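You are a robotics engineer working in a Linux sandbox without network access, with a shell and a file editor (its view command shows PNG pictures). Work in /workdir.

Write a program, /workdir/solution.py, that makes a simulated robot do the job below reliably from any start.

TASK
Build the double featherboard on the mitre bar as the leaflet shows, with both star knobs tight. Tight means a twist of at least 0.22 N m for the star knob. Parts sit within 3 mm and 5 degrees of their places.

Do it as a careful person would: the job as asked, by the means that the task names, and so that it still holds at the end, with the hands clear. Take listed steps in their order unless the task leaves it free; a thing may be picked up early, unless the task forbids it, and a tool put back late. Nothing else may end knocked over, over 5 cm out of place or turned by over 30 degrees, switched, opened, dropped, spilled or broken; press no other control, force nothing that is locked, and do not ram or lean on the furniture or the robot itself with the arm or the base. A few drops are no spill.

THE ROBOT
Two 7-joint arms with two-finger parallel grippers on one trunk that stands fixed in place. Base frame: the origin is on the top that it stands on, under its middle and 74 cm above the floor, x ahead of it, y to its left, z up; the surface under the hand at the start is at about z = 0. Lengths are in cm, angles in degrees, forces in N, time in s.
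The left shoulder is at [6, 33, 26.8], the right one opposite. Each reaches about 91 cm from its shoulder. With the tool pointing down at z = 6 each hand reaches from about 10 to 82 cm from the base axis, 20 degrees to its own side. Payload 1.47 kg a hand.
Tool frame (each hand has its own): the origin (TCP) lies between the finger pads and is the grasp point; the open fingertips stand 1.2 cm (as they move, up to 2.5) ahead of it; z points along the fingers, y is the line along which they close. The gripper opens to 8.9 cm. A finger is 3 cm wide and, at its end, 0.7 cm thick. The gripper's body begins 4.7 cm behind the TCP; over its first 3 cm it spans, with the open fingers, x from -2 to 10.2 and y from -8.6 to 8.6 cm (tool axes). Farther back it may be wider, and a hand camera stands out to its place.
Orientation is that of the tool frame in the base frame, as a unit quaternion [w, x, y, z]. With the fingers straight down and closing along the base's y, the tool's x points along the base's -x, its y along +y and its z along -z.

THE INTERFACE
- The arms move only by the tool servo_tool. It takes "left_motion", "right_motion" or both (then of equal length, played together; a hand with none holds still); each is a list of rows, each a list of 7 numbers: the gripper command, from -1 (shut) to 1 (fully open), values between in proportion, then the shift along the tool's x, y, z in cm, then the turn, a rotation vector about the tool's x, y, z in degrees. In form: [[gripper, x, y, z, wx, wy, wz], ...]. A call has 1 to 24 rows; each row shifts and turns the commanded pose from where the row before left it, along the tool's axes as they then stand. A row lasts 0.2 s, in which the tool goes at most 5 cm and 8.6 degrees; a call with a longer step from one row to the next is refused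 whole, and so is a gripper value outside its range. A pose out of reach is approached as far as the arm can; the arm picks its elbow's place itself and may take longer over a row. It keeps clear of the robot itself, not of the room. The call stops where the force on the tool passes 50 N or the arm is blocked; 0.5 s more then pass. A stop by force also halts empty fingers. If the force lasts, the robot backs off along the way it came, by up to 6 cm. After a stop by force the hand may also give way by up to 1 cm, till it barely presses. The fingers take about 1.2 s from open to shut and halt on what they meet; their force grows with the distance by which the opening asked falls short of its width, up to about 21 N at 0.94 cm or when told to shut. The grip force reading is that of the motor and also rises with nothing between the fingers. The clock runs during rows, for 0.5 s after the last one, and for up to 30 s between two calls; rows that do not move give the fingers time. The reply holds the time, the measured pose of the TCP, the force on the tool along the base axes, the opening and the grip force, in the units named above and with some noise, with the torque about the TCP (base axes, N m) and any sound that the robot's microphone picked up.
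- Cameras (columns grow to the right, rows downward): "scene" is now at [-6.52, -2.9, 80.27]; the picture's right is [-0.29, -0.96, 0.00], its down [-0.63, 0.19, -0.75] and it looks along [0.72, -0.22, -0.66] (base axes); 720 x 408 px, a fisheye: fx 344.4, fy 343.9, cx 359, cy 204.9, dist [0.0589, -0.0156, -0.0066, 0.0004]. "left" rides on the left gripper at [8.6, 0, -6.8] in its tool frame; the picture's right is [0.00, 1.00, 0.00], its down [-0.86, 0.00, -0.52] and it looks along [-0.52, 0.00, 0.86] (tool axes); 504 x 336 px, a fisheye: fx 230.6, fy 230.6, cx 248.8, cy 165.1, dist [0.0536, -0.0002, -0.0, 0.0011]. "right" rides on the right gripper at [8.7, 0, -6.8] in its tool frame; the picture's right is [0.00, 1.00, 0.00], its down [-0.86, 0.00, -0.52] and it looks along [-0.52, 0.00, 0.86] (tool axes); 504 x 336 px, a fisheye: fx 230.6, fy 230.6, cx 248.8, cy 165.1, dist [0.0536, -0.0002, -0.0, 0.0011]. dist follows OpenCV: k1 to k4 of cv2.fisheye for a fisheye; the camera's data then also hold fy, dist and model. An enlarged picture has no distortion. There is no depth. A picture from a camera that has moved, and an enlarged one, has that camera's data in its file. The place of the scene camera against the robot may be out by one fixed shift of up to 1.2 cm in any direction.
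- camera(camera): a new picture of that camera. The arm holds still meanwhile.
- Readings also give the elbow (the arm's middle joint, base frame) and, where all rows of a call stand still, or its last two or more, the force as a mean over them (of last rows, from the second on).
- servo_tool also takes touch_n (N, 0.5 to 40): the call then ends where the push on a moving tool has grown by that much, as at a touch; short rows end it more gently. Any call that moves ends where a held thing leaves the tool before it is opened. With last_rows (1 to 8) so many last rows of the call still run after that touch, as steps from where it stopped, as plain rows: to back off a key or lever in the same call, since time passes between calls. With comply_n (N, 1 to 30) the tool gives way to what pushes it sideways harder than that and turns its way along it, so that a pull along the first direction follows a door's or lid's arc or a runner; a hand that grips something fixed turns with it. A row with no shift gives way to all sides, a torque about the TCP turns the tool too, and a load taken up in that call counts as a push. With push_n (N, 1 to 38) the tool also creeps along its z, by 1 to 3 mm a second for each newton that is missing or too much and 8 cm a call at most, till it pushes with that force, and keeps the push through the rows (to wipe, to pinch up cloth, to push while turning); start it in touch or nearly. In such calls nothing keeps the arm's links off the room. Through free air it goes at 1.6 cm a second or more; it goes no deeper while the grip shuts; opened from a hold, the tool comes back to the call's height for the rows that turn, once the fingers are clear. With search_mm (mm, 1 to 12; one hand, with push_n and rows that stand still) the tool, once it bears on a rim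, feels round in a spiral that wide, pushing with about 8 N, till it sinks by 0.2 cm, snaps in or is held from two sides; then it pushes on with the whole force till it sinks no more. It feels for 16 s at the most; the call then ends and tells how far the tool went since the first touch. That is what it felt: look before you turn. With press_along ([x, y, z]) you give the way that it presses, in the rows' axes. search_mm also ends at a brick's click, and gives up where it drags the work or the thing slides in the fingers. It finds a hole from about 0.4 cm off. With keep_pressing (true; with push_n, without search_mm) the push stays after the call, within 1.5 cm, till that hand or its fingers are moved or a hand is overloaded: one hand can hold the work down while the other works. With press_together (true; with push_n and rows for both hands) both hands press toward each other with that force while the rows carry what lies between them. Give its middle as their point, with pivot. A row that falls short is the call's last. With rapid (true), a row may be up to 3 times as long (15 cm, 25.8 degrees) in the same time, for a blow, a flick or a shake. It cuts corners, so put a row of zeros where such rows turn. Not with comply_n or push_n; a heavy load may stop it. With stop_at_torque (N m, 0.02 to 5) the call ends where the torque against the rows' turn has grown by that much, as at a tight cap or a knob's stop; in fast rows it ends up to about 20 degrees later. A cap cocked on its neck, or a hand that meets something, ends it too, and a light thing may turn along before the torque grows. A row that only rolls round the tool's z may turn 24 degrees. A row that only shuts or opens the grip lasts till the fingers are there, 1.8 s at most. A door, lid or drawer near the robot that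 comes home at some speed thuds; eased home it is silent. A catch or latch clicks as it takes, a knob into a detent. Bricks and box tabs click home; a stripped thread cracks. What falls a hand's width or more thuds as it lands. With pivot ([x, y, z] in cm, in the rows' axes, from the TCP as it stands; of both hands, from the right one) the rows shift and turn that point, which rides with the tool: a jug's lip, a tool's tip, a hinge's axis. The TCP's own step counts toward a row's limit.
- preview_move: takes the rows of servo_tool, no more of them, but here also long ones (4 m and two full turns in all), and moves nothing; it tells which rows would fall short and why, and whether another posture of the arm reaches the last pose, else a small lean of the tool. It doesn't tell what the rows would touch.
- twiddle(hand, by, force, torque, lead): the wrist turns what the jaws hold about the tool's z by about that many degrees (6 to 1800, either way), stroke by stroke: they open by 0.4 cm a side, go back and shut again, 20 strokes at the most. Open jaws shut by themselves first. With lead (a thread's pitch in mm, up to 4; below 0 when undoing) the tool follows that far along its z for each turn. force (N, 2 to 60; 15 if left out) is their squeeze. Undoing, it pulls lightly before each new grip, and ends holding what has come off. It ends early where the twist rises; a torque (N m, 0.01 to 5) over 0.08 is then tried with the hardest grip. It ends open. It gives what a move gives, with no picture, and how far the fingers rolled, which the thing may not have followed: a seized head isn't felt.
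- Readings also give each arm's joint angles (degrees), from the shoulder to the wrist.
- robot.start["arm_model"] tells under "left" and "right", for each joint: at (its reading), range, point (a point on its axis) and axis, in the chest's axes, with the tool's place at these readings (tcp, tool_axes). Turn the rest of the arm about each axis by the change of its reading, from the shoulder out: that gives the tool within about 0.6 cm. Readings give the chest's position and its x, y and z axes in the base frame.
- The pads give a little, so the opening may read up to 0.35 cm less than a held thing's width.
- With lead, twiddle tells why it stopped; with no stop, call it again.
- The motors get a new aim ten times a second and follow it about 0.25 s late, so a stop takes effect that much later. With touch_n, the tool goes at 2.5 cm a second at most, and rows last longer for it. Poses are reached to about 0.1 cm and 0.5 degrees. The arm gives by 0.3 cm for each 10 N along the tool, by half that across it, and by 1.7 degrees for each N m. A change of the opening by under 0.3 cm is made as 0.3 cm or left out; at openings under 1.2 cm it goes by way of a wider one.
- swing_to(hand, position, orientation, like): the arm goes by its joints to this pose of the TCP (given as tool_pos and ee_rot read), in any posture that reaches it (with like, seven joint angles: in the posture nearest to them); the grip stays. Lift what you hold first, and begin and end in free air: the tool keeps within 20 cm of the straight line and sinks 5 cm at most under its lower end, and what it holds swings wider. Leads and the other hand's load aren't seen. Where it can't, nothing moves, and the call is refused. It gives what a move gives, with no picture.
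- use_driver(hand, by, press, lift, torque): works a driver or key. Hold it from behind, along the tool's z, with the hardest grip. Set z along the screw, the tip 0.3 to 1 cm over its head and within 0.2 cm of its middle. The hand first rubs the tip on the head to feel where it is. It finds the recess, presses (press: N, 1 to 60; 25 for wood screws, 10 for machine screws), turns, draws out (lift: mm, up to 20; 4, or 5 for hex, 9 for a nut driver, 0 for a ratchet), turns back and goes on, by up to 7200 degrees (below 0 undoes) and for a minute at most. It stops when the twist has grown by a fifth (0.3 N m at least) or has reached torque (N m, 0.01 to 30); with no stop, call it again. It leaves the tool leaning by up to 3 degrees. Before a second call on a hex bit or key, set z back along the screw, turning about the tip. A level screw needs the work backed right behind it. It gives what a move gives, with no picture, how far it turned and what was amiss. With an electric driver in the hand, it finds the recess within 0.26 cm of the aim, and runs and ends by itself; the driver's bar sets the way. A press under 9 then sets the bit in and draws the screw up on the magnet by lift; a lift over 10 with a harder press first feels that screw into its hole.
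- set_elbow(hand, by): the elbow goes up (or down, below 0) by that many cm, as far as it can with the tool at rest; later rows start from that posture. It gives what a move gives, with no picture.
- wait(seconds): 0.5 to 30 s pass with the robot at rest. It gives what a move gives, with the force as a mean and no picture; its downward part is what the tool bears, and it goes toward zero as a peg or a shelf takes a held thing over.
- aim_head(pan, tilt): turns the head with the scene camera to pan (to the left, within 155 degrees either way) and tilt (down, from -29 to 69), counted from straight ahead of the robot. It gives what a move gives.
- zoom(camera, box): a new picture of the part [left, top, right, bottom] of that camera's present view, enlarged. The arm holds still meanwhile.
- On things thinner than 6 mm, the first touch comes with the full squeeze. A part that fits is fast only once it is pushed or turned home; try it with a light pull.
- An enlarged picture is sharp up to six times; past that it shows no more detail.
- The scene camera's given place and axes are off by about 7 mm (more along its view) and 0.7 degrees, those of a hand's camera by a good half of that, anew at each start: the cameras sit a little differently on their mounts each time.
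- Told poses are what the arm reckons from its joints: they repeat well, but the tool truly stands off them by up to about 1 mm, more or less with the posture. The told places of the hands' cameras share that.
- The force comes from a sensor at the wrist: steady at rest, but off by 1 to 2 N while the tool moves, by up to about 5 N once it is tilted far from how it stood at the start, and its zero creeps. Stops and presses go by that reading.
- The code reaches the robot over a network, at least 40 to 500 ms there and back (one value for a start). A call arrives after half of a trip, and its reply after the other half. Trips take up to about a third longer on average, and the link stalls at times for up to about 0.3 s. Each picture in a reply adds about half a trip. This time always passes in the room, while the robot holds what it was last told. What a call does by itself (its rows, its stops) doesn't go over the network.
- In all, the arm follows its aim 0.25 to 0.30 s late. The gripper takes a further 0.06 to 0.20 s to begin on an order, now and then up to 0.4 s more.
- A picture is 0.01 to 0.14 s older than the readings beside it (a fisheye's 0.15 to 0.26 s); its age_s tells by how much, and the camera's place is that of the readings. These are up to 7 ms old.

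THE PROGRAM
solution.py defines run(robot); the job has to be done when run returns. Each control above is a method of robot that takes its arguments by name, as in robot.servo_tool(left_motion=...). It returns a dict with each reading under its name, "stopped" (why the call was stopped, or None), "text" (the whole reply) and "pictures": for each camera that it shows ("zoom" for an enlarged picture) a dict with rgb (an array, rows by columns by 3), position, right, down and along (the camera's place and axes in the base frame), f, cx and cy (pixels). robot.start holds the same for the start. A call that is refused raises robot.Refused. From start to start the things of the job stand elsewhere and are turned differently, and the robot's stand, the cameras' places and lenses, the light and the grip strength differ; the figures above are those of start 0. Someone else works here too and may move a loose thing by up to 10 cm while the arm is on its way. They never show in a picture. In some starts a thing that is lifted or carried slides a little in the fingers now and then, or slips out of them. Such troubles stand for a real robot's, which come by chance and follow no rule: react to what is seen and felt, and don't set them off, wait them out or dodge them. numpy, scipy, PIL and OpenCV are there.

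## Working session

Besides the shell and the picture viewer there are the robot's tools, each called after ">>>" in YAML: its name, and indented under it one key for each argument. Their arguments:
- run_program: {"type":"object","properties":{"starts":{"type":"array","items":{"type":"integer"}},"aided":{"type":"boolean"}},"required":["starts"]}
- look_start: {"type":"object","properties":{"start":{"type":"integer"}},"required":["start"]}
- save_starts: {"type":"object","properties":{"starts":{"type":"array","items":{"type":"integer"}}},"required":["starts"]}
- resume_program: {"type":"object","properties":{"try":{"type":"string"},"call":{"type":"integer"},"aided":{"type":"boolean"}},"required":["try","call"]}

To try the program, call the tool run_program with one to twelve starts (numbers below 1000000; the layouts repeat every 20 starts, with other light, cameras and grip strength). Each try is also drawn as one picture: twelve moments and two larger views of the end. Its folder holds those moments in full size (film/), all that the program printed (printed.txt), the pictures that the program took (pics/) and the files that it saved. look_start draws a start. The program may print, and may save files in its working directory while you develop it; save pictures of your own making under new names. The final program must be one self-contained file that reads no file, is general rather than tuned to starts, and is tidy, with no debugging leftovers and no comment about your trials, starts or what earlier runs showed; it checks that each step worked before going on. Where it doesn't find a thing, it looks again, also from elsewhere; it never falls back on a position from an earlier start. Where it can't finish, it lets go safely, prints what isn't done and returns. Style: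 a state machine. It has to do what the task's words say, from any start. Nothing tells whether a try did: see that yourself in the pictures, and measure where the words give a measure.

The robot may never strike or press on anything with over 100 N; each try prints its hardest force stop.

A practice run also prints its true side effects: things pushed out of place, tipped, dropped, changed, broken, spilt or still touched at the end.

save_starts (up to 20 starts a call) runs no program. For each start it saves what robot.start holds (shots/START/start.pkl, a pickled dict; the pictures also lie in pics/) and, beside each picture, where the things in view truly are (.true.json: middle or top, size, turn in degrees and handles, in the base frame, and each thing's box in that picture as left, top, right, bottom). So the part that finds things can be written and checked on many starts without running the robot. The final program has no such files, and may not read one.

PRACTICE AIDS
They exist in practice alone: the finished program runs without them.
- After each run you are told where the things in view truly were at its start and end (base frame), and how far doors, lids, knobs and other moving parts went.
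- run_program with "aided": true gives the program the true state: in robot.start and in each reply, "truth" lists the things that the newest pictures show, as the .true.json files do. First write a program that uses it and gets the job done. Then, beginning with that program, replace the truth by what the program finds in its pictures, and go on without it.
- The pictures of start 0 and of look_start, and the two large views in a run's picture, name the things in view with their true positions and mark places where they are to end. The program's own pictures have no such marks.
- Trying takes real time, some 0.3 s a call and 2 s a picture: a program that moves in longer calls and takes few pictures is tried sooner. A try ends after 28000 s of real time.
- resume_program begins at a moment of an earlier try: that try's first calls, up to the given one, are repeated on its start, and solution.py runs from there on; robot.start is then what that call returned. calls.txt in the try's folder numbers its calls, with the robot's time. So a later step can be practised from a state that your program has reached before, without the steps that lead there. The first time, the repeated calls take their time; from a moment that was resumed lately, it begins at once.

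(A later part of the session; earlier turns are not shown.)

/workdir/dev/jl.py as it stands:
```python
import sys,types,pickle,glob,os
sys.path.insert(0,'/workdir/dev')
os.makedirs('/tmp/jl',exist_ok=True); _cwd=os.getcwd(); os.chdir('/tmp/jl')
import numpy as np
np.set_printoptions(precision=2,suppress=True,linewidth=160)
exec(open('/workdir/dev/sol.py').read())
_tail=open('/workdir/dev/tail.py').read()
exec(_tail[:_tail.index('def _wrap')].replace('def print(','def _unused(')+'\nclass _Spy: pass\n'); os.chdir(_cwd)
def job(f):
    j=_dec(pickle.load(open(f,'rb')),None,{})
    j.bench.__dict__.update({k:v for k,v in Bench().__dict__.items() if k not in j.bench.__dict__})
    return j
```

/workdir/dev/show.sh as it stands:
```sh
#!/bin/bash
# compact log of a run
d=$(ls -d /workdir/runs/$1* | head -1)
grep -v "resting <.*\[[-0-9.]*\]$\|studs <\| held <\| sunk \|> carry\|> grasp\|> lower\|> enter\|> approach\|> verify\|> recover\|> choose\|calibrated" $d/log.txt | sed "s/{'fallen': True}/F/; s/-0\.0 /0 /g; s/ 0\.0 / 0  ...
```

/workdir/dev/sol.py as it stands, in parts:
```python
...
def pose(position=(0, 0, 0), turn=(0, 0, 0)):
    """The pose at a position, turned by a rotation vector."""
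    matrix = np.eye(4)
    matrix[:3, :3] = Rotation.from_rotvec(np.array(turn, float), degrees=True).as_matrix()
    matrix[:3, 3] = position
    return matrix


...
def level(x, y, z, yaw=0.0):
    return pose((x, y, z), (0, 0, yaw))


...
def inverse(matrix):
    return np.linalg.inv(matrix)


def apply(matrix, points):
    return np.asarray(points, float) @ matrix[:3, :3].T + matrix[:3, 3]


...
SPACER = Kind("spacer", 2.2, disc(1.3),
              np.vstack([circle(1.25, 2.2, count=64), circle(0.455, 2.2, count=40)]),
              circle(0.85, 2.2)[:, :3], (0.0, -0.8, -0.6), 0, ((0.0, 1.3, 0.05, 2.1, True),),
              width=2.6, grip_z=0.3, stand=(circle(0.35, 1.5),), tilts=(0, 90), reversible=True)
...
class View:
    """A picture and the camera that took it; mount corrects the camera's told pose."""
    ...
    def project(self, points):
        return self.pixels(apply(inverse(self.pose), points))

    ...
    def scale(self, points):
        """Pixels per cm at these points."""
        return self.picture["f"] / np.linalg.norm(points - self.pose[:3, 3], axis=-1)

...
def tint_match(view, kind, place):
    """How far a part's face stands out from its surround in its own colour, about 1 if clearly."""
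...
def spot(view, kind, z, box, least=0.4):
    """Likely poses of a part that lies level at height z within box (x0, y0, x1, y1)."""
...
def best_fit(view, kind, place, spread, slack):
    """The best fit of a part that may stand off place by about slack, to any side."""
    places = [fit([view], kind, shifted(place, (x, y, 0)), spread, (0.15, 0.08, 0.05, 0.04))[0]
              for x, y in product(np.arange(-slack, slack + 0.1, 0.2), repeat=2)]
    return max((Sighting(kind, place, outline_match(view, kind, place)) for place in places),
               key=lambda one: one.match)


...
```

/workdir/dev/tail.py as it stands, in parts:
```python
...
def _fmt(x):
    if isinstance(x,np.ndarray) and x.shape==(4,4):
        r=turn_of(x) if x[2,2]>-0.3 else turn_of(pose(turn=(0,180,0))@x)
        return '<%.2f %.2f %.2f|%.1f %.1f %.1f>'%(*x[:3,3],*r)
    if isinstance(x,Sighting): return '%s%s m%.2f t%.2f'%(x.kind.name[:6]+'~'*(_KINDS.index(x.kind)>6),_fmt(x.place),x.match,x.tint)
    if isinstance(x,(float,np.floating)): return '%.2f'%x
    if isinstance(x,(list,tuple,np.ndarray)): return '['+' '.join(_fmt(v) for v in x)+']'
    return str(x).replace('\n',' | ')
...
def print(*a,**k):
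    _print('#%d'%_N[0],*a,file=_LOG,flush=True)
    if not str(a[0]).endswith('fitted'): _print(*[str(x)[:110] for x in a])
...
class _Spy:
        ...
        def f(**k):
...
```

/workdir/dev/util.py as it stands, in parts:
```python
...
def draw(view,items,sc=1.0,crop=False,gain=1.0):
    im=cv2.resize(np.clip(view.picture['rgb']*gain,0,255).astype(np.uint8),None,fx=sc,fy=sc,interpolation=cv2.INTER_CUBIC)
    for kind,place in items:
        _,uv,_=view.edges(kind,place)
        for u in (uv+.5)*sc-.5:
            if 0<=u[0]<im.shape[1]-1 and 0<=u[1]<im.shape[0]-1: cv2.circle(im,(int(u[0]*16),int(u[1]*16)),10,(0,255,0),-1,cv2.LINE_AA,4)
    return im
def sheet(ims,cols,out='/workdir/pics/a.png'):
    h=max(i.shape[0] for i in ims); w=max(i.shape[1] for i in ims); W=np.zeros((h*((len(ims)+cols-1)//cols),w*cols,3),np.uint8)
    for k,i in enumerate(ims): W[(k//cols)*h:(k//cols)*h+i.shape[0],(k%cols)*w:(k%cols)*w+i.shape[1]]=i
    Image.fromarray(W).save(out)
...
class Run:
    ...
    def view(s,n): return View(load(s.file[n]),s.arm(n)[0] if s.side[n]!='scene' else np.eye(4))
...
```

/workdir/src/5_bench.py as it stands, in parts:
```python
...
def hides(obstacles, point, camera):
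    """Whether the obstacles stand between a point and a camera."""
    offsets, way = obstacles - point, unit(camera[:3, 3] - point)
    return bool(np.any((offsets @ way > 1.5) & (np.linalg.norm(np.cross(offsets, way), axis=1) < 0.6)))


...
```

```bash
cd /workdir; grep -l "leant\|hardest press" runs/058*/trace.txt; grep -h "wander\|fell short" runs/058*/log.txt; d=runs/058_start7654; awk '/ left /{for(i=1;i<=NF;i++) if($i=="e"){e=$(i+1); if(e>33&&$1>8){print $1,$2,$5,$6,$7,"e",e,"j4",$(i+3),"j7",$(i+5),"prev",p}; p=e}}' $d/trace.txt | head; dev/show.sh 058_start7654 | sed -n '/DROP 7.7/,/fitted/p' | cut -c1-150; dev/show.sh 058_start7601 | sed -n '/DROP 8.2/,/spacer fitted/p' | cut -c1-150 | head -60
```

```text
423 servo_tool [34.81, 3.29, 20.0] e 35.3 j4 149.8 j7 168.2 prev 29.2
  #152 DROP 8.21 [('spacer', [29.4, -0.5, 5.6], -89.0, 0), ('spacer', [31.5, 23.0, 3.1], -90.0, 0)]
#152 the spacer slipped in the fingers or out of them
  #160 verify <-0.06 0.03 0.00|0 0 -0.0> 0.03 absent: [0.00]
  #169 loose  []
  #169 loose F []
  #170 loose  []
  #170 loose F []
#170 the spacer is no longer where it was
#170 > survey 
  #175 loose  [star k<29.47 -30.49 1.98|0 0 -0.2> m0.84 t1.21 maple <40.28 -26.99 1.96|0 0 -3.0> m0.94 t1.22 clamp <40.30 -3.04 2.77|0 0 -0.2> m0.87 t
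  #175 loose  [thick <25.06 16.91 3.19|0 0 0.0> m0.89 t1.15 spacer<31.45 22.82 1.99|0 0 0.0> m0.92 t0.93 thick <25.07 22.89 3.20|0 0 0.0> m0.83 t0.99 
  #175 loose F []
  #175 loose F [spacer<31.45 22.81 2.00|0 0 -0.0> m0.92 t0.93 spacer<29.35 -0.56 4.53|0 0 -0.0> m0.80 t0.46]
  #183 loose  [spacer<31.45 23.00 1.96|0 0 0.0> m0.91 t0.82]
  #183 loose F [spacer<31.45 22.99 2.00|0 0 0.0> m0.91 t0.90]
  #188 resting <31.46 23.00 2.00|0 0 0.0> [0.89 0.92]
  #210 verify <-0.10 -0.01 -0.01|0 0 0.0> 0.64 absent: [0.00]
#210 spacer fitted
```

```bash
cd /workdir; dev/show.sh 058_start7601 | sed -n '/#210 spacer fitted/,/^#3[0-9]* spacer fitted/p' | grep -v "loose  \[star\|loose  \[thick\|survey" | cut -c1-150 | head -70; grep -v truth runs/058_start7654/trace.txt | awk '$1>=419 && $1<=430' | sed 's/F \[[^]]*\] T \[[^]]*\]//' | cut -c1-130; grep "#4[12][0-9] " runs/058_start7654/log.txt | grep -v resting | cut -c1-140
```

```text
#210 spacer fitted
  #220 loose  []
  #220 loose F []
  #221 loose  []
  #221 loose F []
#221 the spacer is no longer where it was
  #226 loose F []
  #226 loose F []
#226 > search 
  #229 loose F []
  #233 loose F []
  #236 loose F [spacer<25.59 16.42 2.00|0 0 -0.0> m0.60 t0.76]
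  #244 loose  []
  #244 loose F []
  #245 loose  []
  #245 loose F []
#245 the spacer is no longer where it was
  #250 loose  [clamp <40.30 -3.04 2.77|0 0 -0.1> m0.88 t1.02 maple <40.28 -26.99 1.96|0 0 -3.0> m0.94 t1.22 star k<29.44 -30.50 1.97|0 0 0.4> m0.83 t1
  #250 loose F []
  #250 loose F []
#250 > search 
  #253 loose F []
  #257 loose F []
  #260 loose F []
  #263 loose F []
  #267 loose F []
  #270 loose F [spacer<32.52 2.35 5.90|89.7 53.2 -89.9> m0.75 t0.54]
  #274 grasp_for <32.55 2.41 7.35|20.7 -12.3 117.3> 4.20
  #278 loose  []
  #278 loose F []
  #279 loose  []
  #279 loose F []
#279 the spacer is no longer where it was
  #284 loose  [maple <40.28 -26.99 1.96|0 0 -3.0> m0.94 t1.23 clamp <40.30 -3.04 2.77|0 0 -0.1> m0.88 t1.02 star k<29.47 -30.48 1.98|0 0 -0.2> m0.84 t
  #284 loose F []
  #284 loose F []
#284 > search 
  #287 loose F []
  #291 loose F []
  #294 loose F []
  #297 loose F []
  #301 loose F []
  #304 loose F [spacer<30.83 0.66 5.77|0.5 91.0 -0.5> m0.73 t0.83]
  #304 grasp_for <30.76 0.66 7.32|0.1 -20.0 0.6> 4.20
  #307 loose  []
  #307 loose F []
  #308 loose  []
  #308 loose F []
#308 the spacer is no longer where it was
  #313 loose F []
  #313 loose F []
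#313 > search 
  #316 loose F []
  #320 loose F []
  #323 loose F []
  #326 loose F []
  #330 loose F []
  #333 loose F [spacer<30.72 -1.24 5.75|0.2 88.8 -0.2> m0.72 t0.54]
  #333 grasp_for <32.98 -1.25 7.32|-31.2 -0.1 -177.0> 4.20
  #336 loose  []
  #336 loose F []
  #337 loose  []
  #337 loose F []
#337 the spacer is no longer where it was
  #342 loose F []
  #342 loose F []
#342 > search 
  #345 loose F []
  #349 loose F []
  #352 loose F []
419 servo_tool left 639.9 [34.04, 4.14, 8.39]  w 5.17 e 28.41 j4 157.0 j7 148.8 g 0.0  
420 servo_tool left 642.3 [34.83, 3.23, 5.14]  w 5.17 e 28.19 j4 156.8 j7 174.6 g 0.0  
421 servo_tool left 643.6 [34.83, 3.26, 5.14]  w 3.96 e 28.19 j4 156.8 j7 174.7 g 23.4  
422 servo_tool left 645.2 [34.79, 3.25, 7.14]  w 3.96 e 29.2 j4 156.7 j7 168.4 g 22.8  
423 servo_tool left 647.1 [34.81, 3.29, 20.0]  w 3.96 e 35.3 j4 149.8 j7 168.2 g 22.9  
424 swing_to left 653.0 [37.09, 3.03, 19.97]  w 3.96 e 29.61 j4 127.8 j7 -80.1 g 23.3  
425 swing_to left 655.9 [37.11, 3.05, 20.01]  w 3.96 e 26.81 j4 129.1 j7 -138.8 g 23.1  
426 servo_tool left 656.7 [37.11, 3.08, 17.48]  w 3.96 e 24.81 j4 129.3 j7 -142.8 g 22.9  
427 servo_tool left 657.5 [37.05, 3.05, 14.92]  w 3.96 e 23.0 j4 129.5 j7 -146.6 g 23.3  
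428 servo_tool left 658.5 [37.06, 3.06, 12.44]  w 3.96 e 21.11 j4 129.2 j7 -150.1 g 23.4  
429 servo_tool left 659.4 [37.11, 3.05, 9.88]  w 3.96 e 19.6 j4 128.6 j7 -153.3 g 22.8  
430 servo_tool left 660.2 [37.04, 3.03, 7.35]  w 3.96 e 18.43 j4 127.9 j7 -156.2 g 23.2  
  #413 loose  []
  #413 loose {'fallen': True} [star k<36.49 1.38 3.81|-97.3 43.6 98.6> m0.86 t1.20]
  #413 grasp_for <34.82 3.29 5.23|8.5 -18.8 48.4> 5.13
#418 > grasp 
  #418 grasp_for <34.85 3.24 5.14|8.5 -18.8 48.2> 5.13
#421 the star knob has to be stood up
#421 > set_down 
  #421 rest_for <37.06 3.06 4.87|32.4 56.0 -54.0>
```

```bash
cd /workdir/dev; cat > t_sp.py <<'E'
exec(open('/workdir/dev/jl.py').read())
import util,time
r=util.Run('058_start7601'); print(sorted(int(f.split('_')[-1][:-4]) for f in glob.glob(r.R+'job*')))
j=job(sorted(glob.glob(r.R+'job_21*'))[0]); b=j.bench; w=(29.4,-0.5)
box=(w[0]-3,w[1]-3,w[0]+3,w[1]+3); ims=[]
def V(n):
    v=r.view(n); return View(v.picture,inverse(v.told)@v.pose if r.side[n]!='scene' else j.head.mount)
for n in (169,175,220,221,226,229,253,287,316,345):
    v=V(n); p=best_fit(v,SPACER,level(*w,4.53),(.2,.2,0,0,0,0),.2)
    leads=spot(v,SPACER,4.53,box,0.3)
    print(n,v.pose[:3,3],_fmt(p),'tint %.2f'%tint_match(v,SPACER,p.place),[(_fmt(l[:2,3]),round(tint_match(v,SPACER,l),2)) for l in leads])
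    uv=v.project(apply(p.place,(0,0,1.5))); s=float(v.scale(p.middle))*4
    im=util.draw(v,[],gain=1.8); M=np.float32([[150/s,0,150-uv[0]*150/s],[0,150/s,150-uv[1]*150/s]]); ims.append(cv2.warpAffine(im,M,(300,300)))
util.sheet(ims,5)
E
python3 t_sp.py
```

```text
[47, 83, 124, 160, 175, 211, 226, 236, 250, 270, 284, 304, 313, 333, 342, 370, 400, 432, 459, 496, 528, 559, 611, 625]
169 [29.051  6.603 26.852] spacer<29.30 -0.66 4.53|0.0 0.0 0.0> m0.69 t0.00 tint -0.25 [('[28.30 1.10]', 0.24), ('[30.90 -2.50]', 0.24), ('[30.90 -1.10]', 0.19), ('[29.20 -0.70]', -0.18)]
175 [-6.761  0.147 77.613] spacer<29.33 -0.48 4.53|0.0 0.0 0.0> m0.83 t0.00 tint -0.22 [('[29.20 -0.50]', -0.31), ('[29.90 -2.80]', 0.27), ('[29.80 2.50]', 0.54), ('[27.80 0.10]', 0.5)]
220 [29.199  7.373 26.834] spacer<29.27 -0.66 4.53|0.0 0.0 0.0> m0.65 t0.00 tint -0.20 [('[28.30 1.10]', 0.2), ('[30.90 -2.30]', 0.55), ('[30.00 1.60]', 0.76), ('[30.90 -1.00]', 0.21)]
221 [29.199  7.373 26.834] spacer<29.26 -0.61 4.53|0.0 0.0 0.0> m0.53 t0.00 tint -0.38 [('[28.30 1.10]', 0.16), ('[30.90 -2.30]', 0.66), ('[30.90 -1.00]', 0.27), ('[30.00 1.60]', 0.79)]
226 [-6.761  0.147 77.613] spacer<29.33 -0.55 4.53|0.0 0.0 0.0> m0.82 t0.00 tint -0.24 [('[29.20 -0.50]', -0.33), ('[29.90 -2.80]', 0.29), ('[29.80 2.50]', 0.49), ('[27.00 0.50]', 0.35)]
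229 [26.308  6.189 29.825] spacer<29.29 -0.66 4.53|0.0 0.0 0.0> m0.64 t0.00 tint -0.27 [('[30.50 -2.80]', 0.6), ('[28.80 0.40]', 0.19), ('[29.30 -0.60]', -0.27), ('[30.60 2.50]', 0.32)]
253 [23.976  4.842 29.825] spacer<29.29 -0.68 4.53|0.0 0.0 0.0> m0.63 t0.00 tint -0.26 [('[29.30 -0.60]', -0.23), ('[30.40 -2.80]', 0.34), ('[30.40 2.40]', 0.62), ('[29.20 0.70]', 0.08)]
287 [22.146  2.67  29.784] spacer<29.32 -0.56 4.53|0.0 0.0 0.0> m0.85 t0.00 tint -0.20 [('[29.30 -0.60]', -0.21), ('[30.30 2.50]', 0.83), ('[27.30 0.80]', 0.4), ('[30.40 -3.40]', 0.12)]
316 [21.209  0.072 29.823] spacer<29.31 -0.56 4.53|0.0 0.0 0.0> m0.82 t0.00 tint -0.17 [('[29.30 -0.50]', -0.16), ('[27.20 0.60]', 0.58), ('[29.80 1.60]', 0.25), ('[30.40 -2.60]', 0.19)]
345 [21.244 -2.667 29.802] spacer<29.30 -0.52 4.53|0.0 0.0 0.0> m0.79 t0.00 tint -0.21 [('[29.20 -0.50]', -0.24), ('[30.10 -2.70]', 0.47), ('[30.40 1.60]', 0.29), ('[27.20 0.40]', 0.5)]
```

View /workdir/pics/a.png

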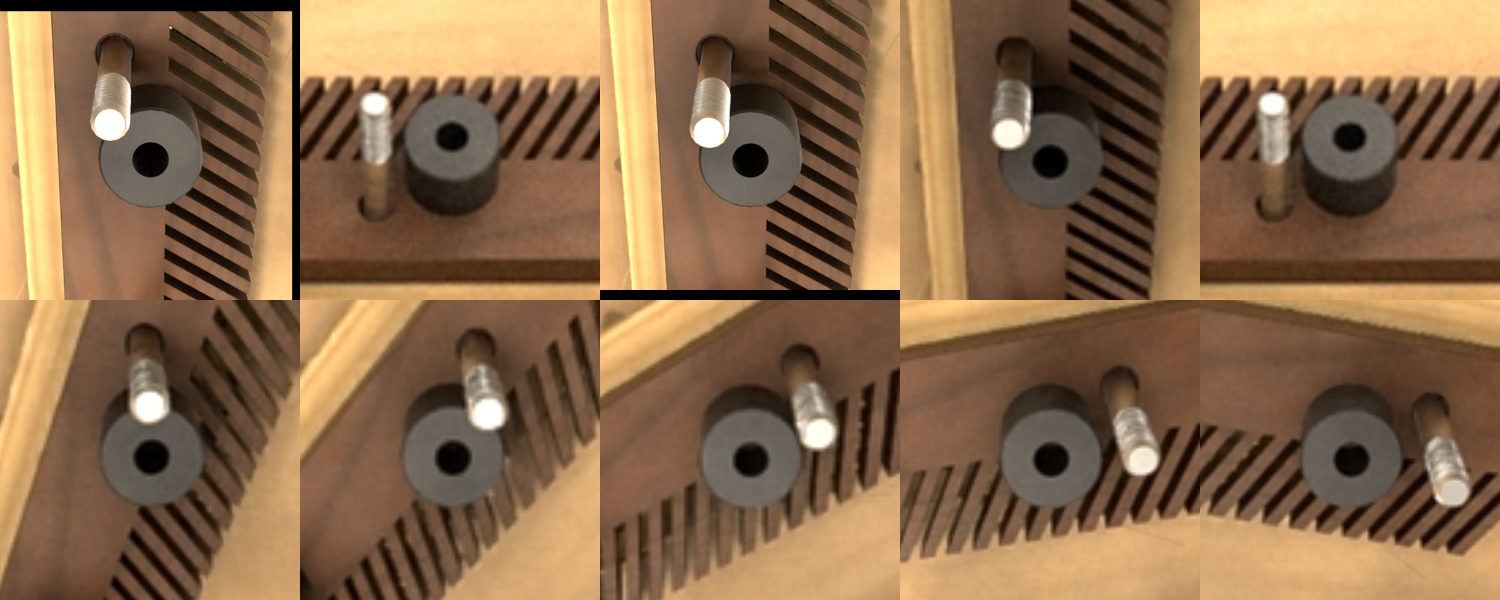

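```bash
cd /workdir/dev; sed -i 's/axis=1) < 0.6)))/axis=1) < 1.2)))/' ../src/5_bench.py; grep -n "< 1.2)))" ../src/5_bench.py; cd ..; dev/show.sh 058_start7634 | sed -n '/DROP 8.5/,/stood up/p' | grep -v "survey" | cut -c1-170 | head -70;  dev/show.sh 058_start7608 | sed -n '/DROP 2.2/,/stood up/p' | grep -v "survey" | cut -c1-170 | head -50
```

```text
37:    return bool(np.any((offsets @ way > 1.5) & (np.linalg.norm(np.cross(offsets, way), axis=1) < 1.2)))
  #360 DROP 8.51 [('star k', [43.3, -14.6, 3.7], -8.0, 90), ('star k', [29.5, -40.5, 3.4], -90.0, 0)]
#360 the star knob slipped in the fingers or out of them
  #367 verify <-0.22 0.04 0.75|0 0 29.8> 0.17 absent: [0.00]
  #371 loose  []
  #371 loose F []
  #372 loose  []
  #372 loose F []
#372 the star knob is no longer where it was
  #377 loose  [star k<29.70 -40.62 1.98|0 0 -0.0> m0.76 t1.23]
  #377 loose  []
  #377 loose F [star k<29.70 -40.62 1.98|0 0 -0.0> m0.76 t1.23]
  #377 loose F []
  #380 loose  [star k<29.51 -40.60 2.00|0 0 -0.0> m0.91 t1.17]
  #380 loose F [star k<29.51 -40.59 2.00|0 0 -0.0> m0.91 t1.15]
  #385 resting <29.52 -40.59 2.00|0 0 0.1> [0.91 0.88]
#398 > start_thread 
#404 > tighten 
  #409 tight 1749.00
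  #417 verify <-0.01 -0.19 0.01|0 0 15.8> 0.84 absent: [0.00]
#417 star knob fitted
#418 > search 
  #422 loose F []
  #426 loose F []
  #429 loose F []
  #432 loose F []
  #436 loose F []
  #439 loose F []
  #442 loose F []
#442 no loose star knob is in sight
  #447 loose  []
  #447 loose  []
  #447 loose F []
  #447 loose F []
#447 > search 
  #450 loose F []
  #454 loose F []
  #457 loose F []
  #460 loose F []
  #464 loose F []
  #467 loose F []
  #470 loose F []
#470 no loose star knob is in sight
  #475 loose  []
  #475 loose  []
  #475 loose F []
  #475 loose F []
#475 > search 
  #478 loose F []
  #481 loose F [star k<42.98 -16.06 3.49|-61.5 72.1 63.9> m0.76 t1.22]
  #482 grasp_for <43.36 -13.56 4.92|17.2 -14.8 97.5> 5.13
  #485 loose  []
  #485 loose F [star k<43.22 -15.99 3.73|-64.6 72.4 64.3> m0.84 t1.10]
  #485 grasp_for <43.51 -13.47 5.12|16.8 -15.0 95.5> 5.13
  #490 resting <43.21 -15.99 3.74|-65.3 71.6 64.1> [0.80 0.86]
  #490 resting <43.37 -14.73 2.00|0 0 82.3> [0.09 0.21]
  #490 grasp_for <43.48 -13.47 5.13|16.8 -15.1 95.0> 5.13
#493 the star knob has to be stood up
  #424 DROP 2.23 [('star k', [28.6, -12.5, 10.8], 104.0, 0), ('star k', [36.2, -4.6, 3.7], -180.0, 90)]
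#424 the star knob slipped in the fingers or out of them
  #432 verify <0.02 -0.21 0.50|0 0 14.5> 0.13 absent: []
  #436 loose  []
  #436 loose F []
  #437 loose  []
  #437 loose F []
#437 the star knob is no longer where it was
  #442 loose  []
  #442 loose  []
  #442 loose F []
  #442 loose F []
#442 > search 
  #445 loose F []
  #449 loose F []
  #452 loose F []
  #455 loose F [star k<36.19 -3.16 3.68|69.1 70.5 -69.8> m0.74 t1.25]
  #459 loose  []
  #459 loose F [star k<36.12 -3.27 3.77|69.0 69.4 -69.7> m0.76 t1.12]
#459 > push_out 
#468 the fingers had no room at the star knob
  #474 loose  []
  #474 loose  []
  #474 loose F []
  #474 loose F []
#474 > search 
  #478 loose F []
  #482 loose F []
  #485 loose F []
  #488 loose F []
  #492 loose F []
  #495 loose F []
  #498 loose F []
#498 no loose star knob is in sight
  #503 loose  []
  #503 loose  []
  #503 loose F []
  #503 loose F []
#503 > search 
  #506 loose F []
  #510 loose F []
  #513 loose F []
  #516 loose F []
  #520 loose F [star k<36.26 -17.37 3.76|70.8 71.4 -69.2> m0.71 t1.28]
  #520 grasp_for <36.24 -19.91 5.10|-15.6 -15.7 -88.6> 5.13
  #523 loose  []
  #523 loose F [star k<36.16 -17.31 3.60|69.9 69.6 -69.1> m0.87 t1.44]
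  #523 grasp_for <36.15 -19.85 4.98|-15.7 -15.7 -88.8> 5.13
  #528 resting <36.15 -17.32 3.60|68.3 71.0 -68.9> [0.86 0.88]
  #528 resting <36.18 -18.79 2.00|0 0 -90.9> [0.10 0.13]
```

```bash
cd /workdir; wc -l src/*.py; ls old dev
```

```text
  107 src/1_geometry.py
  249 src/2_shapes.py
  430 src/3_vision.py
  268 src/4_arm.py
  232 src/5_bench.py
  570 src/6_job.py
 1856 total
dev:
build.sh
e.py
e1.py
e2.py
e3.py
e4.py
e5.py
e6.py
e7.py
e8.py
ed.py
f.py
f_one.py
f_res.py
f_torque.py
faults.py
flib.py
fslip.py
fslip2.py
jl.py
lib0.py
lib1.py
meas.py
sheet.py
show.sh
sol.py
stat.py
t_338.py
t_7409.py
t_best.py
t_cal.py
t_cal2.py
t_end.py
t_end2.py
t_flat.py
t_grasp.py
t_held.py
t_ho.py
t_hung.py
t_ik.py
t_k.py
t_k2.py
t_knobv.py
t_match.py
t_near.py
t_nom.py
t_plan.py
t_plan2.py
t_push.py
t_reach.py
t_ref.py
t_rest.py
t_rigid.py
t_s.py
t_sp.py
t_stud.py
t_tilt.py
t_tint.py
t_wall.py
tail.py
truth.py
util.py
wall.py
washers.py
x_ref.py

old:
5_job_old.py
solution_clean_v1.py
solution_clean_v2.py
src_before_handover
src_guard
src_pushout
```

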